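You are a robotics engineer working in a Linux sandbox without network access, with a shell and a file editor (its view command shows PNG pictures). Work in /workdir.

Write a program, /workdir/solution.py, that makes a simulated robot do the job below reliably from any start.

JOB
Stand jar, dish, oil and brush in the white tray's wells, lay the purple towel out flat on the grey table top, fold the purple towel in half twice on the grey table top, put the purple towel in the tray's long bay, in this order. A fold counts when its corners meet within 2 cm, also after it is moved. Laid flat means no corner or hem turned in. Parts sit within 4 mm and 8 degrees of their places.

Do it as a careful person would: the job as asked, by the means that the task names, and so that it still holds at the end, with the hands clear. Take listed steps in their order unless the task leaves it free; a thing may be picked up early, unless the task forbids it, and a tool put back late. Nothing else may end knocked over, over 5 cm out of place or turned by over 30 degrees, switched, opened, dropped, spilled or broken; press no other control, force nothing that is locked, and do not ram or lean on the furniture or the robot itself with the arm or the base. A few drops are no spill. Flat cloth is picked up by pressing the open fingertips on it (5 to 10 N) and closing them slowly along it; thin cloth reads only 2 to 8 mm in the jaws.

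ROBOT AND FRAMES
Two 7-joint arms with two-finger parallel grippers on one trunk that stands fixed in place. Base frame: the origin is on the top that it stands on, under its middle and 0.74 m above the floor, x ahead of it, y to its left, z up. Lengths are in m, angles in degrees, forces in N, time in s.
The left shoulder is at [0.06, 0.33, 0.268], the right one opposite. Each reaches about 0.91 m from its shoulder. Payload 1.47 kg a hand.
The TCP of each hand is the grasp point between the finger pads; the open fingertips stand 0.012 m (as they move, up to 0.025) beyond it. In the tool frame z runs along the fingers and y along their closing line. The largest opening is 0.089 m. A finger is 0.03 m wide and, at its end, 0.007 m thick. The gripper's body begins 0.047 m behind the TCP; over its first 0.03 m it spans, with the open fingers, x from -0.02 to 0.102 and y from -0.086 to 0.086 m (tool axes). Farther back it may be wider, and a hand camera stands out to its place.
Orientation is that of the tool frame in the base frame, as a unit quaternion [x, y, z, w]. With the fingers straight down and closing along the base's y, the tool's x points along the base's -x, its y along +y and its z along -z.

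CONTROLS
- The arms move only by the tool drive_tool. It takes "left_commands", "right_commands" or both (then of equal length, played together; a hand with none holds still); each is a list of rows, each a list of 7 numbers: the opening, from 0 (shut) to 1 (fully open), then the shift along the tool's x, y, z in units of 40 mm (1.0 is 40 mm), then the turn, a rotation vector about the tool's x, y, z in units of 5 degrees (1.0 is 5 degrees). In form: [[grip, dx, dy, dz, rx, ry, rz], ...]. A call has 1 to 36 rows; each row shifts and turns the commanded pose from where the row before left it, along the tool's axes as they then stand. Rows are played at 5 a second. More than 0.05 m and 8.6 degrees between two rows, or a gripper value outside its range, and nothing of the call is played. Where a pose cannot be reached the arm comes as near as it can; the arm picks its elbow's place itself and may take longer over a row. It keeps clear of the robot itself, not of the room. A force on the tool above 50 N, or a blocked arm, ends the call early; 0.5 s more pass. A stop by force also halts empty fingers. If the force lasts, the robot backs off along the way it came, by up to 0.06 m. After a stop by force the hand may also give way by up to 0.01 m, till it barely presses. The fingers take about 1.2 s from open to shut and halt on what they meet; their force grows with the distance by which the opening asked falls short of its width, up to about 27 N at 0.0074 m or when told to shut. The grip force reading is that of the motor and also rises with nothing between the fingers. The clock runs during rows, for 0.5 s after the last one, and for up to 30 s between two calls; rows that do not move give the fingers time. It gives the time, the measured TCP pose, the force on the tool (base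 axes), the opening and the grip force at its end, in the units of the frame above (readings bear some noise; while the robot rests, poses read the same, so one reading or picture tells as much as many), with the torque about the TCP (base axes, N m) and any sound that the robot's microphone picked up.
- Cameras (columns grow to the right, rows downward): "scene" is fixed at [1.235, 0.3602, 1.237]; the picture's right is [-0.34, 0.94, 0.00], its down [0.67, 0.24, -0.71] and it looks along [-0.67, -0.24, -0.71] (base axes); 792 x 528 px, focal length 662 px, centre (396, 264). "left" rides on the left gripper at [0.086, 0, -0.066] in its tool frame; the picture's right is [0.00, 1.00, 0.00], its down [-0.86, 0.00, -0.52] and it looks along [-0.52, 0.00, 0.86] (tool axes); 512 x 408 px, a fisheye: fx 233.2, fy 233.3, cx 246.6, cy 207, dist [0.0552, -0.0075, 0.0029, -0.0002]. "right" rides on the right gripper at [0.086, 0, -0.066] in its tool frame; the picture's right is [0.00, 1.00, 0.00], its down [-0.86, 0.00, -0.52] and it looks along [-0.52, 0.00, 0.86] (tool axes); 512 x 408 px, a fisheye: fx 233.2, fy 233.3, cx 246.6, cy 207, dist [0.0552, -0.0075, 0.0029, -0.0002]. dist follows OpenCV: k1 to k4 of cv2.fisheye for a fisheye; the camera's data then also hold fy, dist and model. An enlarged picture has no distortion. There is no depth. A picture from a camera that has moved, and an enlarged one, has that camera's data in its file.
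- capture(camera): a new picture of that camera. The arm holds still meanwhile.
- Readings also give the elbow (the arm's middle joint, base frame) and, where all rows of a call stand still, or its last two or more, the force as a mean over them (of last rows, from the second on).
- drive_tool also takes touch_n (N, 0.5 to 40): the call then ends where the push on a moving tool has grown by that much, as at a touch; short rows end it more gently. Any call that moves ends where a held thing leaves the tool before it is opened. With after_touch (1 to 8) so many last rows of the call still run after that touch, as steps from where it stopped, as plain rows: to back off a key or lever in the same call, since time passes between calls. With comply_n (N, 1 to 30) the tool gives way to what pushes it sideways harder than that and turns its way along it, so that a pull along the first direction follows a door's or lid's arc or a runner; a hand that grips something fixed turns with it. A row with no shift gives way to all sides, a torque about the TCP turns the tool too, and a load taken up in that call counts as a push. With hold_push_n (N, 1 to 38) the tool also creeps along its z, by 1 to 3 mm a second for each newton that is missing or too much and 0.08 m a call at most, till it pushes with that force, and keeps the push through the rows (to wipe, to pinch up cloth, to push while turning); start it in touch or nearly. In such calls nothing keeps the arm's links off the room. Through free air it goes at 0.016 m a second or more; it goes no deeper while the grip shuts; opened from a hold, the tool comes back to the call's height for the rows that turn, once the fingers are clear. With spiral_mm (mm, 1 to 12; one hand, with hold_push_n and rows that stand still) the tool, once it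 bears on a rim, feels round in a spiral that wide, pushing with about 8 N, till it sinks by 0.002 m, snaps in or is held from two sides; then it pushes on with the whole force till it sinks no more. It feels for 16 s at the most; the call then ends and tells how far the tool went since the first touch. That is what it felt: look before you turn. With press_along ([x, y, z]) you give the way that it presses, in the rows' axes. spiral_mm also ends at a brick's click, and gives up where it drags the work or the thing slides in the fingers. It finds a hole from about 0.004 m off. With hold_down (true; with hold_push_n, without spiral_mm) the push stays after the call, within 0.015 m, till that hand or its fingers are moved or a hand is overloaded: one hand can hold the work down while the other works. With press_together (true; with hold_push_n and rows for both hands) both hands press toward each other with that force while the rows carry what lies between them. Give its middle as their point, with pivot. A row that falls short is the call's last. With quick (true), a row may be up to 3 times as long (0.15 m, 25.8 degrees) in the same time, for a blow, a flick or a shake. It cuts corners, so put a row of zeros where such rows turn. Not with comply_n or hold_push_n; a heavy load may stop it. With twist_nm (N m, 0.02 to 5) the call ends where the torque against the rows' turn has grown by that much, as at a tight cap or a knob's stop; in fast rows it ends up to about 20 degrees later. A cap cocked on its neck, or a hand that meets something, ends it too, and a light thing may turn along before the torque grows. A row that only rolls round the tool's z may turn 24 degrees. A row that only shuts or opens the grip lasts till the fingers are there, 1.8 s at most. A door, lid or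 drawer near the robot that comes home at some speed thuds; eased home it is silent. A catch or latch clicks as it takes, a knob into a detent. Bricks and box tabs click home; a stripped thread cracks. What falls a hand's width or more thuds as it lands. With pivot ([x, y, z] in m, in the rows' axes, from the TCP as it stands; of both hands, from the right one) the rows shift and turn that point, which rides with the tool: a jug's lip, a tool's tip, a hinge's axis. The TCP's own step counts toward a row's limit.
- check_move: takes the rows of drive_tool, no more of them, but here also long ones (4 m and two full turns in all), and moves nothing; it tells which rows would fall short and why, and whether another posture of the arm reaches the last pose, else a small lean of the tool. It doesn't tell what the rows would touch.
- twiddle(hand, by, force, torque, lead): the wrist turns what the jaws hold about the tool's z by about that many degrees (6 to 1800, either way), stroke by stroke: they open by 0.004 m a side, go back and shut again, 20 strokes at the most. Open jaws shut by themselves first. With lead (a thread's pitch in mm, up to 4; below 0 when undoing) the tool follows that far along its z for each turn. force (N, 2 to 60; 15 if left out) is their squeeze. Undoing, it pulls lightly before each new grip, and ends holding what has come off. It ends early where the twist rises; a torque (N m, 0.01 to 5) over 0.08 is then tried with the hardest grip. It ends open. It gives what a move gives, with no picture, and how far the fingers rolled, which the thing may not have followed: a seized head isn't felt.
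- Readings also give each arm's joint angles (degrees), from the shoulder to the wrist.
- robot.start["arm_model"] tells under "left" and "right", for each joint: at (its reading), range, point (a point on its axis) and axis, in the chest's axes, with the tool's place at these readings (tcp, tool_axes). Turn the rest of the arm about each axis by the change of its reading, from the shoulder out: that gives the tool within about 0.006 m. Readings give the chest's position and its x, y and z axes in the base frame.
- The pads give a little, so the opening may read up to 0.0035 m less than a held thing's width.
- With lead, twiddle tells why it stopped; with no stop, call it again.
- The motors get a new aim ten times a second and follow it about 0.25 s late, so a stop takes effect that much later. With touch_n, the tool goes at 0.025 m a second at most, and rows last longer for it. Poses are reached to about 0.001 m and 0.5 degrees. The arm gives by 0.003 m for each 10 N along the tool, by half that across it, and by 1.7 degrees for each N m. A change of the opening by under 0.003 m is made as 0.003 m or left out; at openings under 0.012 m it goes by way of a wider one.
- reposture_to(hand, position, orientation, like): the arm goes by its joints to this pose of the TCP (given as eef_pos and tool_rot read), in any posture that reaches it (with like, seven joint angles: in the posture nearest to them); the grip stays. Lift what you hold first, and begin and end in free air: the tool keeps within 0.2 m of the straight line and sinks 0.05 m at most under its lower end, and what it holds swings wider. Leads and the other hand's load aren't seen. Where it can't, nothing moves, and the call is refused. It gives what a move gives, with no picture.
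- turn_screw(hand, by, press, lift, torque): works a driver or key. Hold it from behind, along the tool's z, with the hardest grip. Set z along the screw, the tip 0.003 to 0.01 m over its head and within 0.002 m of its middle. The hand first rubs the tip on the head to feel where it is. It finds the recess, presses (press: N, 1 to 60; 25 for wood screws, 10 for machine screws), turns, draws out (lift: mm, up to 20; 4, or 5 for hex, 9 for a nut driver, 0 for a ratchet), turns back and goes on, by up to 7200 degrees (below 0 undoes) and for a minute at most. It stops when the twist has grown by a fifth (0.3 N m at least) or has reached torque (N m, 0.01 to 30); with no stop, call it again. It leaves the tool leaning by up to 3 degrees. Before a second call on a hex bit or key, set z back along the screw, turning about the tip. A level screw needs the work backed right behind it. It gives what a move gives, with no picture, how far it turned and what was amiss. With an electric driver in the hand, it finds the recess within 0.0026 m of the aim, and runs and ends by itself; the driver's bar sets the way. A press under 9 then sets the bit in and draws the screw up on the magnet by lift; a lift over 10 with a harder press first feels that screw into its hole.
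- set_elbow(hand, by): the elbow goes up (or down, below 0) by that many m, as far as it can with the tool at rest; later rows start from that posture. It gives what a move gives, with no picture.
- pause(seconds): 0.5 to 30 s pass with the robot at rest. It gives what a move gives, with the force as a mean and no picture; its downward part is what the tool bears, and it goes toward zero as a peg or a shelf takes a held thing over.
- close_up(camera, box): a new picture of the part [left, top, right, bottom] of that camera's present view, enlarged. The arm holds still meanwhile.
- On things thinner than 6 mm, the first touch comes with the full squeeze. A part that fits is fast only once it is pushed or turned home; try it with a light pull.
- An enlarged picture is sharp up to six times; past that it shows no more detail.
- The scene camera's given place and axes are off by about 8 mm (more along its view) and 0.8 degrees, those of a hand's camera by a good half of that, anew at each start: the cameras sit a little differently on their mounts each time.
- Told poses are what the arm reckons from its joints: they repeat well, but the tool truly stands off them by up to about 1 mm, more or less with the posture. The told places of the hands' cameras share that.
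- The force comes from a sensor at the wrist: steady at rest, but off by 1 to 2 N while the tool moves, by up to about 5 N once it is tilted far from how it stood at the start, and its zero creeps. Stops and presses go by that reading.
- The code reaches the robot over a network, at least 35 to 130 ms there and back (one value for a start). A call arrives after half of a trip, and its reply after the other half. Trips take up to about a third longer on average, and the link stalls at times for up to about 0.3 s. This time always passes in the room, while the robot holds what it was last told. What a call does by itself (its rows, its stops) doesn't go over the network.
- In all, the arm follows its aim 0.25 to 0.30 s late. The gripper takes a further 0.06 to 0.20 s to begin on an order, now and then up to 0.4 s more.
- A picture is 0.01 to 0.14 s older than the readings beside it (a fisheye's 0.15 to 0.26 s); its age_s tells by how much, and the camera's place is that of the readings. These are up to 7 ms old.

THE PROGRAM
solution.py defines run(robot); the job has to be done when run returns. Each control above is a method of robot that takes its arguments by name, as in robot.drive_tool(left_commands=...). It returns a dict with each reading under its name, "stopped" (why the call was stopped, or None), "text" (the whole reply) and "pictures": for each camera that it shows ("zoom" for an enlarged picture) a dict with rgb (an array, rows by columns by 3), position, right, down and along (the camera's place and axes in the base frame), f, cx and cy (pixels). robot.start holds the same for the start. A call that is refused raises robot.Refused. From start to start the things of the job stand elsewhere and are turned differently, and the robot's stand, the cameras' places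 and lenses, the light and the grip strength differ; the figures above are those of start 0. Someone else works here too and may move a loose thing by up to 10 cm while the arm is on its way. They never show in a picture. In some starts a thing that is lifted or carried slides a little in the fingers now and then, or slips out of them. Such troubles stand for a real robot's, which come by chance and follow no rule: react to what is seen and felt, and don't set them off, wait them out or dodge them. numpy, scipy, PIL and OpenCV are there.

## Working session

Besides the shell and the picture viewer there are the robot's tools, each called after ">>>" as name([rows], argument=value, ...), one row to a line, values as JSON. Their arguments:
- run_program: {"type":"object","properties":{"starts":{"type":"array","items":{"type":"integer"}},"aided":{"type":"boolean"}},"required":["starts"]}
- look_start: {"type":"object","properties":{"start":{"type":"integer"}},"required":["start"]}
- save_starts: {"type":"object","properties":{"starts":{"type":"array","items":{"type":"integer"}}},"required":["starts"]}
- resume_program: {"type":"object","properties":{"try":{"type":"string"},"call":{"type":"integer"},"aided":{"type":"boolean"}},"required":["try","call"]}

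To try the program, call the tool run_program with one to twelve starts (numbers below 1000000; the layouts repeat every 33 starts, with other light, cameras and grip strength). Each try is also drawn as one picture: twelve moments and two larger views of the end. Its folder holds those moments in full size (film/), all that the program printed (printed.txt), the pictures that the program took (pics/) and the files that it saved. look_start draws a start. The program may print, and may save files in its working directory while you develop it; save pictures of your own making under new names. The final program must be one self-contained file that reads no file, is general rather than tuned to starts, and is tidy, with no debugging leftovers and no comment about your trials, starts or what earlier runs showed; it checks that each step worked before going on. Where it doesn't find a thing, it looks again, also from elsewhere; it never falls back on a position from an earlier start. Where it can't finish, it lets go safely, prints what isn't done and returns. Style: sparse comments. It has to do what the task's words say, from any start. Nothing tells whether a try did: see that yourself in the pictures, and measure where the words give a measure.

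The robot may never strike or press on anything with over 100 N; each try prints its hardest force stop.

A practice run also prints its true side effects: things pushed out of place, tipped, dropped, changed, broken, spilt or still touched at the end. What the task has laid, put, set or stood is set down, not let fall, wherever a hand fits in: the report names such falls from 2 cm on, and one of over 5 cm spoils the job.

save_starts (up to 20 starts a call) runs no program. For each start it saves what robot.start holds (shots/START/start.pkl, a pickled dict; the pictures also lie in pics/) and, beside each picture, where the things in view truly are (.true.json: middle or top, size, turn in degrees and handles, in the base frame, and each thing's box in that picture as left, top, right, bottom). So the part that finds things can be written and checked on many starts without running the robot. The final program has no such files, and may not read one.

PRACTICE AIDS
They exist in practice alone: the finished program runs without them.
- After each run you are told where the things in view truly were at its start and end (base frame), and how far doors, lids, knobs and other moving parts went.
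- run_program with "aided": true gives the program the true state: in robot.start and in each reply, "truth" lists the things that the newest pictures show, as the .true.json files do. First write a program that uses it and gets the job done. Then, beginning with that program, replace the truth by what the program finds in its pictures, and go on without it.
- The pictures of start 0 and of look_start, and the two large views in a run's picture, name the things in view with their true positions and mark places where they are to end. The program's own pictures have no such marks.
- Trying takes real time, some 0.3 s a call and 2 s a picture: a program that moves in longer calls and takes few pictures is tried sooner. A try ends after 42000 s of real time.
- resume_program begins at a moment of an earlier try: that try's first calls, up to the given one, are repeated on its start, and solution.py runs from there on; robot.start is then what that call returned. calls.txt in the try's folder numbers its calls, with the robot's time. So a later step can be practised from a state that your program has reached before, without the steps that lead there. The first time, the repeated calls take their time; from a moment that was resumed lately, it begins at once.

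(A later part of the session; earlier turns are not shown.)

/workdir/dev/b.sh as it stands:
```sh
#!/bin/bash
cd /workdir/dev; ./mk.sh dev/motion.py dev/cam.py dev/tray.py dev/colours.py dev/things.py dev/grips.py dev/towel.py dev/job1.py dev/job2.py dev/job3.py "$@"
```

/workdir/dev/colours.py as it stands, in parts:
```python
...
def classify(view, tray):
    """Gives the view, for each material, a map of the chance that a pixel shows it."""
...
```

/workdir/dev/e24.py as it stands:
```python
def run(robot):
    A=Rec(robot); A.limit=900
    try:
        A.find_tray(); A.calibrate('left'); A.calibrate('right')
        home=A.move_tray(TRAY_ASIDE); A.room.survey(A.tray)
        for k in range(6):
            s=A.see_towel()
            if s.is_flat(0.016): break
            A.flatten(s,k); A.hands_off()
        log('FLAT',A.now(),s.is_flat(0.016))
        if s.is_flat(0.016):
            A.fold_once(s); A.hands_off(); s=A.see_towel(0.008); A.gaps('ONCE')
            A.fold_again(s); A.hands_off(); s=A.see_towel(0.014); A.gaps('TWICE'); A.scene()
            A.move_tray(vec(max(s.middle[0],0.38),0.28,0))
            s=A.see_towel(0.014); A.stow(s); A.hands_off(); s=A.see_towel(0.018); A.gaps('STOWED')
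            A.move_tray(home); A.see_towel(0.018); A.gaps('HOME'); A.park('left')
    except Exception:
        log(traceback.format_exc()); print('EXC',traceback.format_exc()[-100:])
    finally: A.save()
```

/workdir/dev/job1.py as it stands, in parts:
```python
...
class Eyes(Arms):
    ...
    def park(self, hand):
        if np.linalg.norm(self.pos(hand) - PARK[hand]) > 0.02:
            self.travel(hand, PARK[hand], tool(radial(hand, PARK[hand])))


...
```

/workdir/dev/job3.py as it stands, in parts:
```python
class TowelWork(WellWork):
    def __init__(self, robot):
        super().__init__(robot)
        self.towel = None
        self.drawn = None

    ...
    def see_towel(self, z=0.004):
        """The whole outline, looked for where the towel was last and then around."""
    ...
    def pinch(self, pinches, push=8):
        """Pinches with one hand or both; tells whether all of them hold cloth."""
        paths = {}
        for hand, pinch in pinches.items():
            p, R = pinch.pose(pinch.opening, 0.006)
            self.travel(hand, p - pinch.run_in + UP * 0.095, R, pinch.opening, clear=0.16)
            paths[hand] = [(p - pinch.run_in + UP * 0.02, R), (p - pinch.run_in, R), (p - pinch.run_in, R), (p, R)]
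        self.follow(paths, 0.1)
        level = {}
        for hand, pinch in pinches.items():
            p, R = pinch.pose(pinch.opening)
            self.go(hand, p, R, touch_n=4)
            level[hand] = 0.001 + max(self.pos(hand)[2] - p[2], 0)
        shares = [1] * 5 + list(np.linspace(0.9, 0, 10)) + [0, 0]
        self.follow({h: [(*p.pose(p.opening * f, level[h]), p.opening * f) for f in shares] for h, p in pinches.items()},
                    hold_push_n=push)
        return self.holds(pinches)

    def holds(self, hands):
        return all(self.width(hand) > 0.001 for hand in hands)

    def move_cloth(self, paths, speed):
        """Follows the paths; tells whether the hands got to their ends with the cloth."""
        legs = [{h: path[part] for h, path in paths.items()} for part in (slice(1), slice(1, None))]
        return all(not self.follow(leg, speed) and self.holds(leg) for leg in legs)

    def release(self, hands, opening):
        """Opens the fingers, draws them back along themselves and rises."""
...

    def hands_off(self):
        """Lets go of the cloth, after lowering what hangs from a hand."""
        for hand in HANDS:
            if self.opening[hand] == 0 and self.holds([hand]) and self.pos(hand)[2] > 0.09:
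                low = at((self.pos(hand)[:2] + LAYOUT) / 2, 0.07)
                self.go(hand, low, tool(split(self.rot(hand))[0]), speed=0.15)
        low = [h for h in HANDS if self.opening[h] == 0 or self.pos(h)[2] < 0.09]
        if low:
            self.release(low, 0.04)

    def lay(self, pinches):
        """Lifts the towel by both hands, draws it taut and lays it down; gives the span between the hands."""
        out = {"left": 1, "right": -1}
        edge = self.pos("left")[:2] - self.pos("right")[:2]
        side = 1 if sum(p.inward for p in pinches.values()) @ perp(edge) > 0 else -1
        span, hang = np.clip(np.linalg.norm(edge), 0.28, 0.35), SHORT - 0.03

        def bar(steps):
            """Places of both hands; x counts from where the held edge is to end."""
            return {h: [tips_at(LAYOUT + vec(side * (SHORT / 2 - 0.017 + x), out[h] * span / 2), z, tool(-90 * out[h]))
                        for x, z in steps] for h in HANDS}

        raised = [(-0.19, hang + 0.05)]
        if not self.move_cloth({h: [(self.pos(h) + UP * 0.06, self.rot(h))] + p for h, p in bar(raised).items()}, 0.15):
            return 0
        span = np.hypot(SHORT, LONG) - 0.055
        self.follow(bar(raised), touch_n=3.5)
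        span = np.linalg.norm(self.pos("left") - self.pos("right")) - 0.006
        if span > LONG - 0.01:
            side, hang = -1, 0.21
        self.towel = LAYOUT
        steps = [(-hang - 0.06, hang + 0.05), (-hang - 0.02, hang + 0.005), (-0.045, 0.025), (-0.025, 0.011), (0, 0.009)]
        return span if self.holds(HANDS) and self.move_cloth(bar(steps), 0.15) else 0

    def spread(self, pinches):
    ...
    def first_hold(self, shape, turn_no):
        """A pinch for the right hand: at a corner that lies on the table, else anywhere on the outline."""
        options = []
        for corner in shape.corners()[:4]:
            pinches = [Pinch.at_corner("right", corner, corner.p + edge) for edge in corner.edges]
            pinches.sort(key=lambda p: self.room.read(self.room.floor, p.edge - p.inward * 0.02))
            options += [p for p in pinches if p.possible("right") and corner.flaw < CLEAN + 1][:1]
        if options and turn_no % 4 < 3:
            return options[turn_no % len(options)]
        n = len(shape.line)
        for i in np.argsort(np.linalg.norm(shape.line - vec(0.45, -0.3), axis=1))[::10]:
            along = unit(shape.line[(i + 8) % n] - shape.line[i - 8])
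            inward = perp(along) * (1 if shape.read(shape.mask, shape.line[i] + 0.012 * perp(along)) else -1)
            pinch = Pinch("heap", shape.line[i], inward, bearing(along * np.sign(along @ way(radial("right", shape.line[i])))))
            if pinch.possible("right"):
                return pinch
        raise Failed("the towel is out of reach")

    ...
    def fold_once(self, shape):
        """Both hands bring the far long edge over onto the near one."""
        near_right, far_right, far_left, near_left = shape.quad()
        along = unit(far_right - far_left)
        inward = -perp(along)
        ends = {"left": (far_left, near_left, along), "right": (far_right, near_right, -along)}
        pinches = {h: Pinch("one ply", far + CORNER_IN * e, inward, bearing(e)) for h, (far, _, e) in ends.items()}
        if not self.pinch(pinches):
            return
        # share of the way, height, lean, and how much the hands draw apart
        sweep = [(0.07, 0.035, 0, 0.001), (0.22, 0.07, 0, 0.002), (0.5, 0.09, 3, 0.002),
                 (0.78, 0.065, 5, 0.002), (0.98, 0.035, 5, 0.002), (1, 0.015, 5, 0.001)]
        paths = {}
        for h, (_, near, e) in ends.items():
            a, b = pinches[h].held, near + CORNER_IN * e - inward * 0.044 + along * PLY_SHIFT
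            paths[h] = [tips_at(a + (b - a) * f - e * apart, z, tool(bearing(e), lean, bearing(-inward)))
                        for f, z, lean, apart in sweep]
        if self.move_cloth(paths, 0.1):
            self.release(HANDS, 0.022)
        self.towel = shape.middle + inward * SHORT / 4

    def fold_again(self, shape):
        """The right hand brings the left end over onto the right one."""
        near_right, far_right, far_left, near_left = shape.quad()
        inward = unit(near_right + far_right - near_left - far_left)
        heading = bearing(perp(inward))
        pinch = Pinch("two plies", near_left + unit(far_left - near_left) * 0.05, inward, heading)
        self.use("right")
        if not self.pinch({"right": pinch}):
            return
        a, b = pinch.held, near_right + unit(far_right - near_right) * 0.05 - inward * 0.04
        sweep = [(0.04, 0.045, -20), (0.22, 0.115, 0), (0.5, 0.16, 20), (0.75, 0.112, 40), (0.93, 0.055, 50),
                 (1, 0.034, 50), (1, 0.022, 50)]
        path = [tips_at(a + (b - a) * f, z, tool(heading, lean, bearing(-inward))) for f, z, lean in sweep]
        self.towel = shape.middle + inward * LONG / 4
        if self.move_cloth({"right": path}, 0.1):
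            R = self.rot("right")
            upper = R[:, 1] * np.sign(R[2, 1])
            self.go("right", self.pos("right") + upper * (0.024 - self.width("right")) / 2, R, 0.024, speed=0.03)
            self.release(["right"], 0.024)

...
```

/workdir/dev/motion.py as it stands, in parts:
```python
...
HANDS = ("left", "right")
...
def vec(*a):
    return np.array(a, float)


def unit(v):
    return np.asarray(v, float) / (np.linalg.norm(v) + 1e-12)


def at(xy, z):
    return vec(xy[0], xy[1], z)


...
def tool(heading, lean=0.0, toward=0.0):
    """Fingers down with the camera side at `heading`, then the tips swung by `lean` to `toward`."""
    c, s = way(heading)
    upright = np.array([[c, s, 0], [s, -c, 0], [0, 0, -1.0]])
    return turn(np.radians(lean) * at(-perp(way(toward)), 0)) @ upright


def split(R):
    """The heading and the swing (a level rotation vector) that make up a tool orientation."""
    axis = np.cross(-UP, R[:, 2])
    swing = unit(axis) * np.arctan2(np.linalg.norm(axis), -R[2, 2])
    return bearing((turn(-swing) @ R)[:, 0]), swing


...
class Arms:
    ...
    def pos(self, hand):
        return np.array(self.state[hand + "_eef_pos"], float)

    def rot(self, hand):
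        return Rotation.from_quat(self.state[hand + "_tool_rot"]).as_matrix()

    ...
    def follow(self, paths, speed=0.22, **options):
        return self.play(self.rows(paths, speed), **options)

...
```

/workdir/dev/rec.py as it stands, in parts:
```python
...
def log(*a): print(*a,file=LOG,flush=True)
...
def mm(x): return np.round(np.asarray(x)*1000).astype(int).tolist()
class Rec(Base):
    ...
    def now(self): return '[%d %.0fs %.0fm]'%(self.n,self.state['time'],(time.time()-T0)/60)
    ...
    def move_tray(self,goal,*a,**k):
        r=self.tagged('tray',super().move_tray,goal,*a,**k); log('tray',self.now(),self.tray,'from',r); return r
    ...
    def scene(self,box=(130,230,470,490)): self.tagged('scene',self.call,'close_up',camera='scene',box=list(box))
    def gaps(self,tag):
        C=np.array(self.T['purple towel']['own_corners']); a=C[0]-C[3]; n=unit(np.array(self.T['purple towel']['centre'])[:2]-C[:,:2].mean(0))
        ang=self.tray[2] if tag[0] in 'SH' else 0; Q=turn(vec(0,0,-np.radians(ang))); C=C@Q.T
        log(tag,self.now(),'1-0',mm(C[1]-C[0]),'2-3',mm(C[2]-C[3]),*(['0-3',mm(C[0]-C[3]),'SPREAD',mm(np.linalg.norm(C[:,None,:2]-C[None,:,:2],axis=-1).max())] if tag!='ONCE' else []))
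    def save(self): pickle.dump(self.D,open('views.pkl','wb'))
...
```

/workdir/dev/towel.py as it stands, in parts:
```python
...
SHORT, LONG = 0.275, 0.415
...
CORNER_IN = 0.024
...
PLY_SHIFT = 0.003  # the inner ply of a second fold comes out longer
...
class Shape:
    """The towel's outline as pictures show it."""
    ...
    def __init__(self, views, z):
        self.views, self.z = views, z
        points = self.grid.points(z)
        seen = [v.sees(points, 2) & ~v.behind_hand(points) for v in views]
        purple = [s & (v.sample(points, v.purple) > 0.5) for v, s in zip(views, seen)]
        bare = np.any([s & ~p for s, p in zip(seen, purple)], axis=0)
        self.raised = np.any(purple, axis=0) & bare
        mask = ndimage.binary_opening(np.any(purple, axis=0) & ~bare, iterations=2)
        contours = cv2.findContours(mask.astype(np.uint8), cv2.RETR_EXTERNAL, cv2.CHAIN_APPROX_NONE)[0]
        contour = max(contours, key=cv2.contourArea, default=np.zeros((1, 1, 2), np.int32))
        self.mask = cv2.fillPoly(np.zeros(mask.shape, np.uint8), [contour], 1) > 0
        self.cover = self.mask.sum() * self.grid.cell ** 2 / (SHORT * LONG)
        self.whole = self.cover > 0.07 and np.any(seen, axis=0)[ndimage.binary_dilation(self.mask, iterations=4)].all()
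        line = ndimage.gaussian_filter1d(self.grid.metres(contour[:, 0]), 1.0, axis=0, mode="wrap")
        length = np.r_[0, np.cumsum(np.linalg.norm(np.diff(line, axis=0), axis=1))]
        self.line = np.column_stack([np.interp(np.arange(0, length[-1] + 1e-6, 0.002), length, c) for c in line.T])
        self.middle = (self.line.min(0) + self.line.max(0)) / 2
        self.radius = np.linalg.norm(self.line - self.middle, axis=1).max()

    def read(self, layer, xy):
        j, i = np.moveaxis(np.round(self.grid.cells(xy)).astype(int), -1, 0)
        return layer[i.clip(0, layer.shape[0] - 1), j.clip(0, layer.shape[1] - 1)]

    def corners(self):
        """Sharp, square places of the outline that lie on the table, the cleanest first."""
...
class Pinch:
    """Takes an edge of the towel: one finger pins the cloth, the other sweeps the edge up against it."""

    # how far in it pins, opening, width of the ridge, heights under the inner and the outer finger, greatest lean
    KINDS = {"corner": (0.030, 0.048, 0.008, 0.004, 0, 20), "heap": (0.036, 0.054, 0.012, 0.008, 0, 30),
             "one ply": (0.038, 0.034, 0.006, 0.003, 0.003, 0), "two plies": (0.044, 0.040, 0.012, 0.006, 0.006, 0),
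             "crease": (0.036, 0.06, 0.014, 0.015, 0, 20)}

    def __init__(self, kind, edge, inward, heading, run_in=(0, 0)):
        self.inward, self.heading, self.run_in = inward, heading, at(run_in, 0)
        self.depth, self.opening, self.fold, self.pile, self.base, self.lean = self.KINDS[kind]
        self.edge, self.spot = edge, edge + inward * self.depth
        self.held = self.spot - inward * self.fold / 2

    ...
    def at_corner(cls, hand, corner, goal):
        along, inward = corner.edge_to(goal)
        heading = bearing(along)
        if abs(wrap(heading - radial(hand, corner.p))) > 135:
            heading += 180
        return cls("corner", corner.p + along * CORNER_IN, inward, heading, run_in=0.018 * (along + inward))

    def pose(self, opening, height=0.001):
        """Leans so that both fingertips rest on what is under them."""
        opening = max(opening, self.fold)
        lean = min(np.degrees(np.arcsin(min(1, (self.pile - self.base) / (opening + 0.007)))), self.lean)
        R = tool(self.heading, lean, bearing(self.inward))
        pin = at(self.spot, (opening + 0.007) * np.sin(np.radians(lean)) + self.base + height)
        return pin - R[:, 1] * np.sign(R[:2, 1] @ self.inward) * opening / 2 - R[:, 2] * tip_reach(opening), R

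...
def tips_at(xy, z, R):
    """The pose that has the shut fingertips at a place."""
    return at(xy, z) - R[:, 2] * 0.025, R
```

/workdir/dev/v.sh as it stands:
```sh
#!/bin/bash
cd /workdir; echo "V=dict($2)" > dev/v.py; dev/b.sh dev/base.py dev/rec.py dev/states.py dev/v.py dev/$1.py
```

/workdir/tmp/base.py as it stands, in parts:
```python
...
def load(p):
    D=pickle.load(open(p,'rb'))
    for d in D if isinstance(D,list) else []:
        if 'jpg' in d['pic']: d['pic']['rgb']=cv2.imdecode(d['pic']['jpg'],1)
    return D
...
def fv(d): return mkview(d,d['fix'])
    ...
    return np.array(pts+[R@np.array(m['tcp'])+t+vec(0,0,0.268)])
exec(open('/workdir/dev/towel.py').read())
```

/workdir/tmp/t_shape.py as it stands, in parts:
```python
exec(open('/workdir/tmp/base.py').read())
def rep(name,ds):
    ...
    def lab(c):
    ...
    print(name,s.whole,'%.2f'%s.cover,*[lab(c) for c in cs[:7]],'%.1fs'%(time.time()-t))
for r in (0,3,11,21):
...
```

View /workdir/tmp/a.jpg

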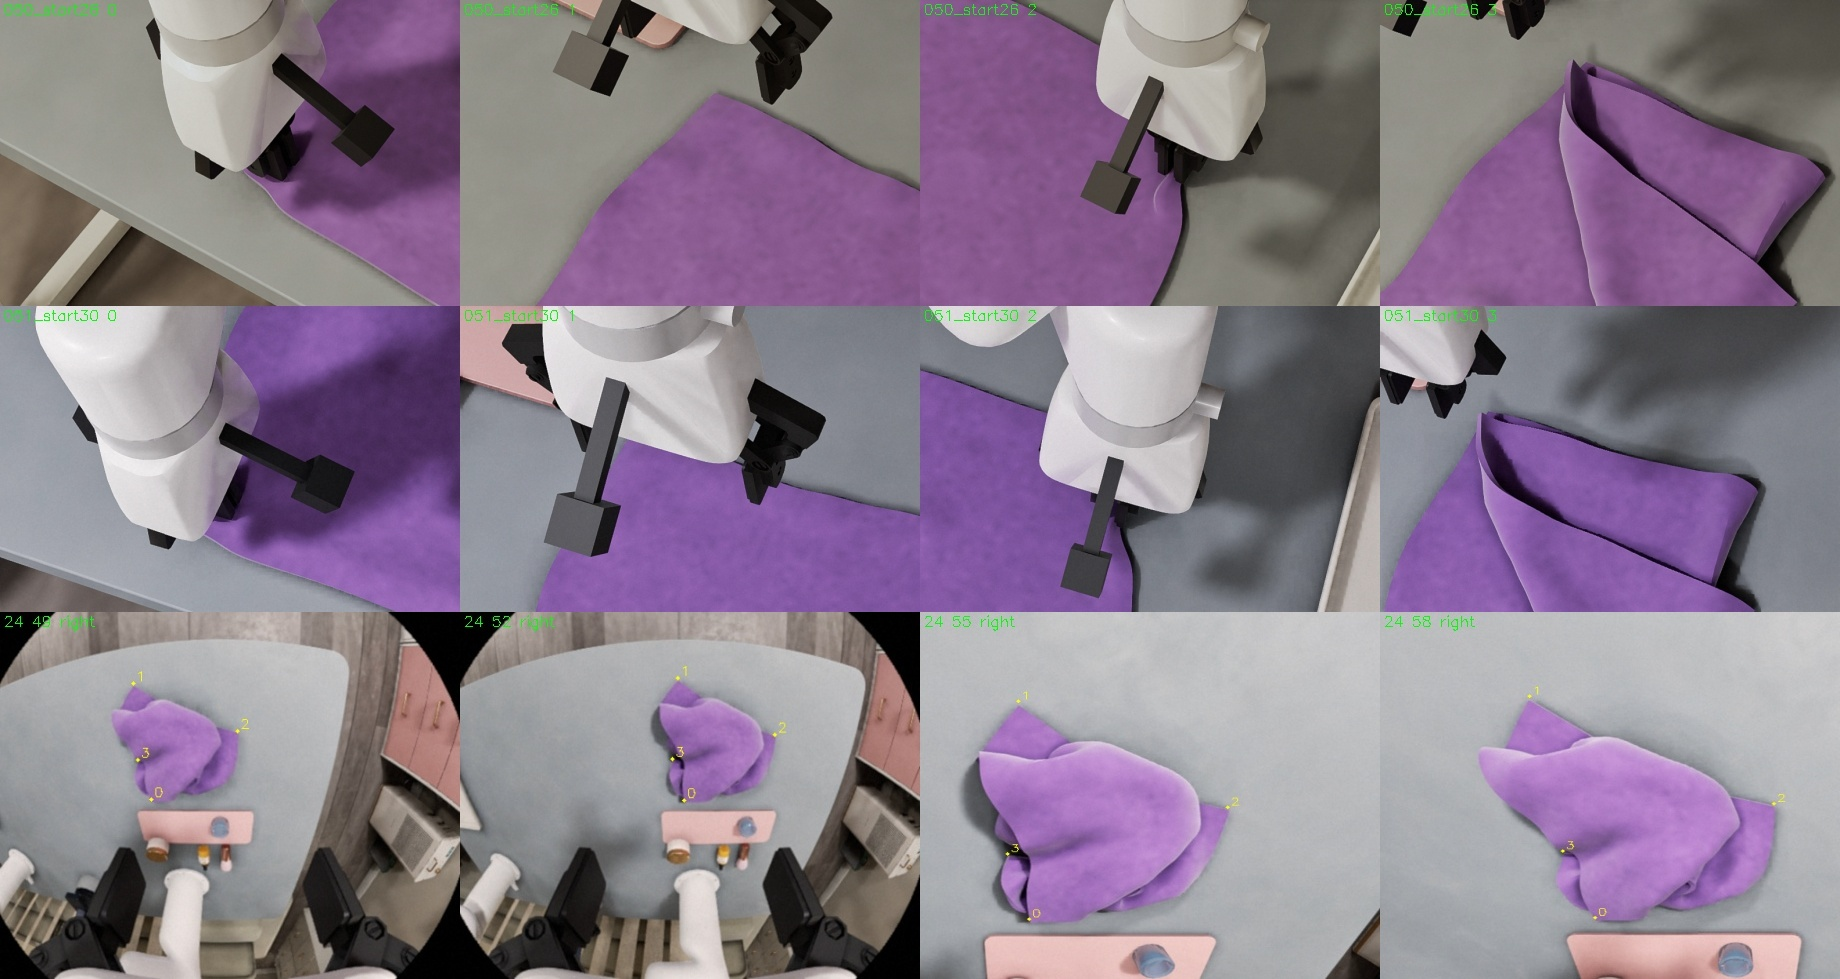

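```bash
cd /workdir; python3 - <<'E'
p='dev/towel.py'; s=open(p).read()
a=s.index("    # how far in it pins"); b=s.index("    def __init__(self, kind")
s=s[:a]+'''    # how far in it pins, opening, width of the ridge, height of the cloth, greatest lean
    KINDS = {"one ply": (0.030, 0.048, 0.008, 0.004, 20), "two plies": (0.040, 0.058, 0.012, 0.007, 30),
             "crease": (0.036, 0.06, 0.014, 0.015, 20)}

'''+s[b:]
s=s.replace("self.pile, self.base, self.lean","self.pile, self.lean").replace('cls("corner"','cls("one ply"')
s=s.replace('"""Leans so that both fingertips rest on what is under them."""','"""Leans so that the outer fingertip runs on the table while the inner one rests on the cloth."""')
s=s.replace("(self.pile - self.base)","self.pile").replace(" + self.base + height"," + height")
s=s.replace("""        mask = ndimage.binary_opening(np.any(purple, axis=0) & ~bare, iterations=2)
""","""        mask = ndimage.binary_closing(ndimage.binary_opening(np.any(purple, axis=0) & ~bare, iterations=2), iterations=5)
""")
open(p,'w').write(s)
p='dev/job3.py'; s=open(p).read()
s=s.replace('Pinch("heap"','Pinch("two plies"').replace("shares = [1] * 5 +","shares = [1] * 3 +")
s=s.replace('''    def hands_off(self):''','''    def stroke_off(self, ways, z):
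        """Opens the leading fingers; the trailing ones then smooth the pinched edge out as the hands leave."""
        paths = {}
        for h, out in ways.items():
            tips, R = (self.pos(h) + self.rot(h)[:, 2] * 0.025)[:2], tool(split(self.rot(h))[0])
            paths[h] = [(*tips_at(tips + f * out, height, R), 0.036)
                        for f, height in ((0.014, z + 0.002), (0.03, z), (0.065, z), (0.07, z + 0.02))]
        self.follow(paths, 0.04)
        self.follow({h: [(at(self.pos(h), 0.15), self.rot(h))] for h in ways}, 0.15)

    def hands_off(self):''')
s=s.replace('''        return span if self.holds(HANDS) and self.move_cloth(bar(steps), 0.15) else 0
''','''        if not (self.holds(HANDS) and self.move_cloth(bar(steps), 0.15)):
            return 0
        if span < LONG - 0.01:
            self.stroke_off({h: vec(side, 0.2 * out[h]) for h in HANDS}, 0.007)
        return span
''')
s=s.replace("near + CORNER_IN * e - inward * 0.044 + along * PLY_SHIFT","near + CORNER_IN * e - inward * 0.036 + along * PLY_SHIFT")
s=s.replace("sweep = [(0.07, 0.035, 0, 0.001), (0.22, 0.07, 0, 0.002), (0.5, 0.09, 3, 0.002),\n                 (0.78, 0.065, 5, 0.002), (0.98, 0.035, 5, 0.002), (1, 0.015, 5, 0.001)]",
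 "sweep = [(0.06, 0.035, -10, 0.001), (0.22, 0.07, 0, 0.002), (0.5, 0.095, 0, 0.002),\n                 (0.78, 0.067, 0, 0.002), (0.98, 0.035, 0, 0.002), (1, 0.015, 0, 0.001)]")
s=s.replace("            self.release(HANDS, 0.022)\n","            self.stroke_off({h: inward for h in HANDS}, 0.013)\n")
s=s.replace("unit(far_left - near_left) * 0.05","unit(far_left - near_left) * 0.035").replace("unit(far_right - near_right) * 0.05 - inward * 0.04","unit(far_right - near_right) * 0.04 - inward * 0.034")
open(p,'w').write(s)
p='dev/e24.py'; s=open(p).read()
s=s.replace("A.gaps('ONCE')\n","A.gaps('ONCE')\n            if s.cover>0.6: return\n").replace("A.gaps('TWICE'); A.scene()\n","A.gaps('TWICE'); A.scene()\n            if s.cover>0.3: return\n").replace("            A.move_tray(home); A.see_towel(0.018); A.gaps('HOME'); A.park('left')\n","")
open(p,'w').write(s)
p='dev/rec.py'; s=open(p).read()
s=s.replace("log(tag,self.now(),'1-0'","log(tag,self.now(),'z',mm(C[:,2]),'1-0'")
open(p,'w').write(s)
E
dev/b.sh dev/base.py dev/rec.py dev/e24.py; python3 tmp/t_shape.py | cut -c1-110; python3 - <<'E'
exec(open('/workdir/tmp/base.py').read())
D=[d for d in load('/workdir/runs/049_start24/views.pkl') if d['tag']=='towel'][-2:]
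s=Shape([classify(fv(d),vec(0.41,0.42,-90)) for d in D],0.004); print([(c.p,c.flaw) for c in s.corners()[:3]])
E
```

```text
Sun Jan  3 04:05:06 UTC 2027
0/52 True 0.27 [1 z4 e1]0.9 [2 z3 e1]1.5 x3.9 x4.1 x4.6 x4.7 x4.9 0.8s
0/72 True 0.32 [2 z3 e2]1.4 [1 z3 e1]1.9 x3.7 x4.3 x4.6 0.6s
0/95 True 0.31 [2 z3 e2]1.2 [1 z3 e2]1.8 x2.8 x3.4 0.7s
3/52 True 0.27 [1 z4 e2]0.8 [2 z3 e1]1.3 x4.0 x4.2 x4.4 x4.7 x8.3 0.6s
3/72 True 0.37 [2 z3 e2]1.0 [0 z13 e6]1.7 [1 z3 e3]1.8 x3.6 0.7s
3/100 True 0.99 [1 z8 e3]1.0 [3 z3 e2]1.2 [0 z3 e2]1.8 [2 z3 e2]1.8 0.7s
11/52 True 0.26 [1 z4 e1]0.9 [2 z3 e2]1.8 x3.5 x3.7 x4.0 [3 z7 e4]4.1 [0 z27 e10]5.0 0.6s
11/72 True 0.35 [2 z3 e2]1.3 [1 z8 e1]2.0 [0 z24 e8]4.1 x4.1 x4.4 x5.2 0.7s
11/100 True 0.98 [0 z3 e4]1.4 [1 z6 e3]1.5 [2 z3 e3]1.6 [3 z3 e8]1.7 0.7s
21/52 True 0.26 [1 z4 e2]1.0 [2 z3 e0]1.2 x3.4 [3 z7 e7]3.4 x3.5 x5.2 x6.2 0.7s
21/72 True 0.32 [2 z3 e1]1.5 [1 z26 e6]4.3 x4.6 x4.8 0.7s
21/95 True 0.32 [2 z3 e1]1.2 [1 z13 e6]2.0 [0 z34 e11]3.7 0.7s
[(array([ 0.5551, -0.2821]), np.float64(0.9506503086207955)), (array([ 0.4692, -0.4549]), np.float64(1.5023244082696066)), (array([ 0.3286, -0.3099]), np.float64(3.8799965739091595))]
```

```bash
cd /workdir; ls; ls dev; wc -l dev/*.py solution.py; cat dev/b.sh; ls runs | tail -20
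```

```text
dev
pics
runs
shots
solution.py
start0
tmp
b.sh
base.py
cam.py
colours.py
dbg.py
dbg0.py
e1.py
e10.py
e11.py
e12.py
e13.py
e14.py
e15.py
e16.py
e17.py
e18.py
e19.py
e2.py
e20.py
e21.py
e22.py
e23.py
e24.py
e25.py
e26.py
e27.py
e3.py
e4.py
e5.py
e6.py
e7.py
e8.py
e9.py
ecur.py
ex.sh
grips.py
job1.py
job2.py
job3.py
lib0.py
mk.sh
motion.py
rec.py
states.py
things.py
towel.py
tray.py
v.py
v.sh
     1 dev/base.py
    94 dev/cam.py
    48 dev/colours.py
   344 dev/dbg.py
     3 dev/dbg0.py
    17 dev/e1.py
    25 dev/e10.py
    14 dev/e11.py
    26 dev/e12.py
    25 dev/e13.py
     5 dev/e14.py
    19 dev/e15.py
    22 dev/e16.py
     5 dev/e17.py
    14 dev/e18.py
    31 dev/e19.py
    29 dev/e2.py
    23 dev/e20.py
    32 dev/e21.py
    24 dev/e22.py
    25 dev/e23.py
    20 dev/e24.py
    20 dev/e25.py
    28 dev/e26.py
    23 dev/e27.py
    20 dev/e3.py
    25 dev/e4.py
     9 dev/e5.py
    14 dev/e6.py
    23 dev/e7.py
    20 dev/e8.py
    24 dev/e9.py
    11 dev/ecur.py
   168 dev/grips.py
   128 dev/job1.py
   200 dev/job2.py
   258 dev/job3.py
    58 dev/lib0.py
   245 dev/motion.py
    78 dev/rec.py
    10 dev/states.py
   151 dev/things.py
   153 dev/towel.py
   119 dev/tray.py
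     1 dev/v.py
  1663 solution.py
  4295 total
#!/bin/bash
cd /workdir/dev; ./mk.sh dev/motion.py dev/cam.py dev/tray.py dev/colours.py dev/things.py dev/grips.py dev/towel.py dev/job1.py dev/job2.py dev/job3.py "$@"
042_start7
043_start0
043_start11
043_start21
043_start3
044_start0
044_start16
044_start21
044_start27
045_start0
046_start16
047_start16
048_start16
049_start10
049_start2
049_start24
049_start26
049_start30
050_start26
051_start30
```

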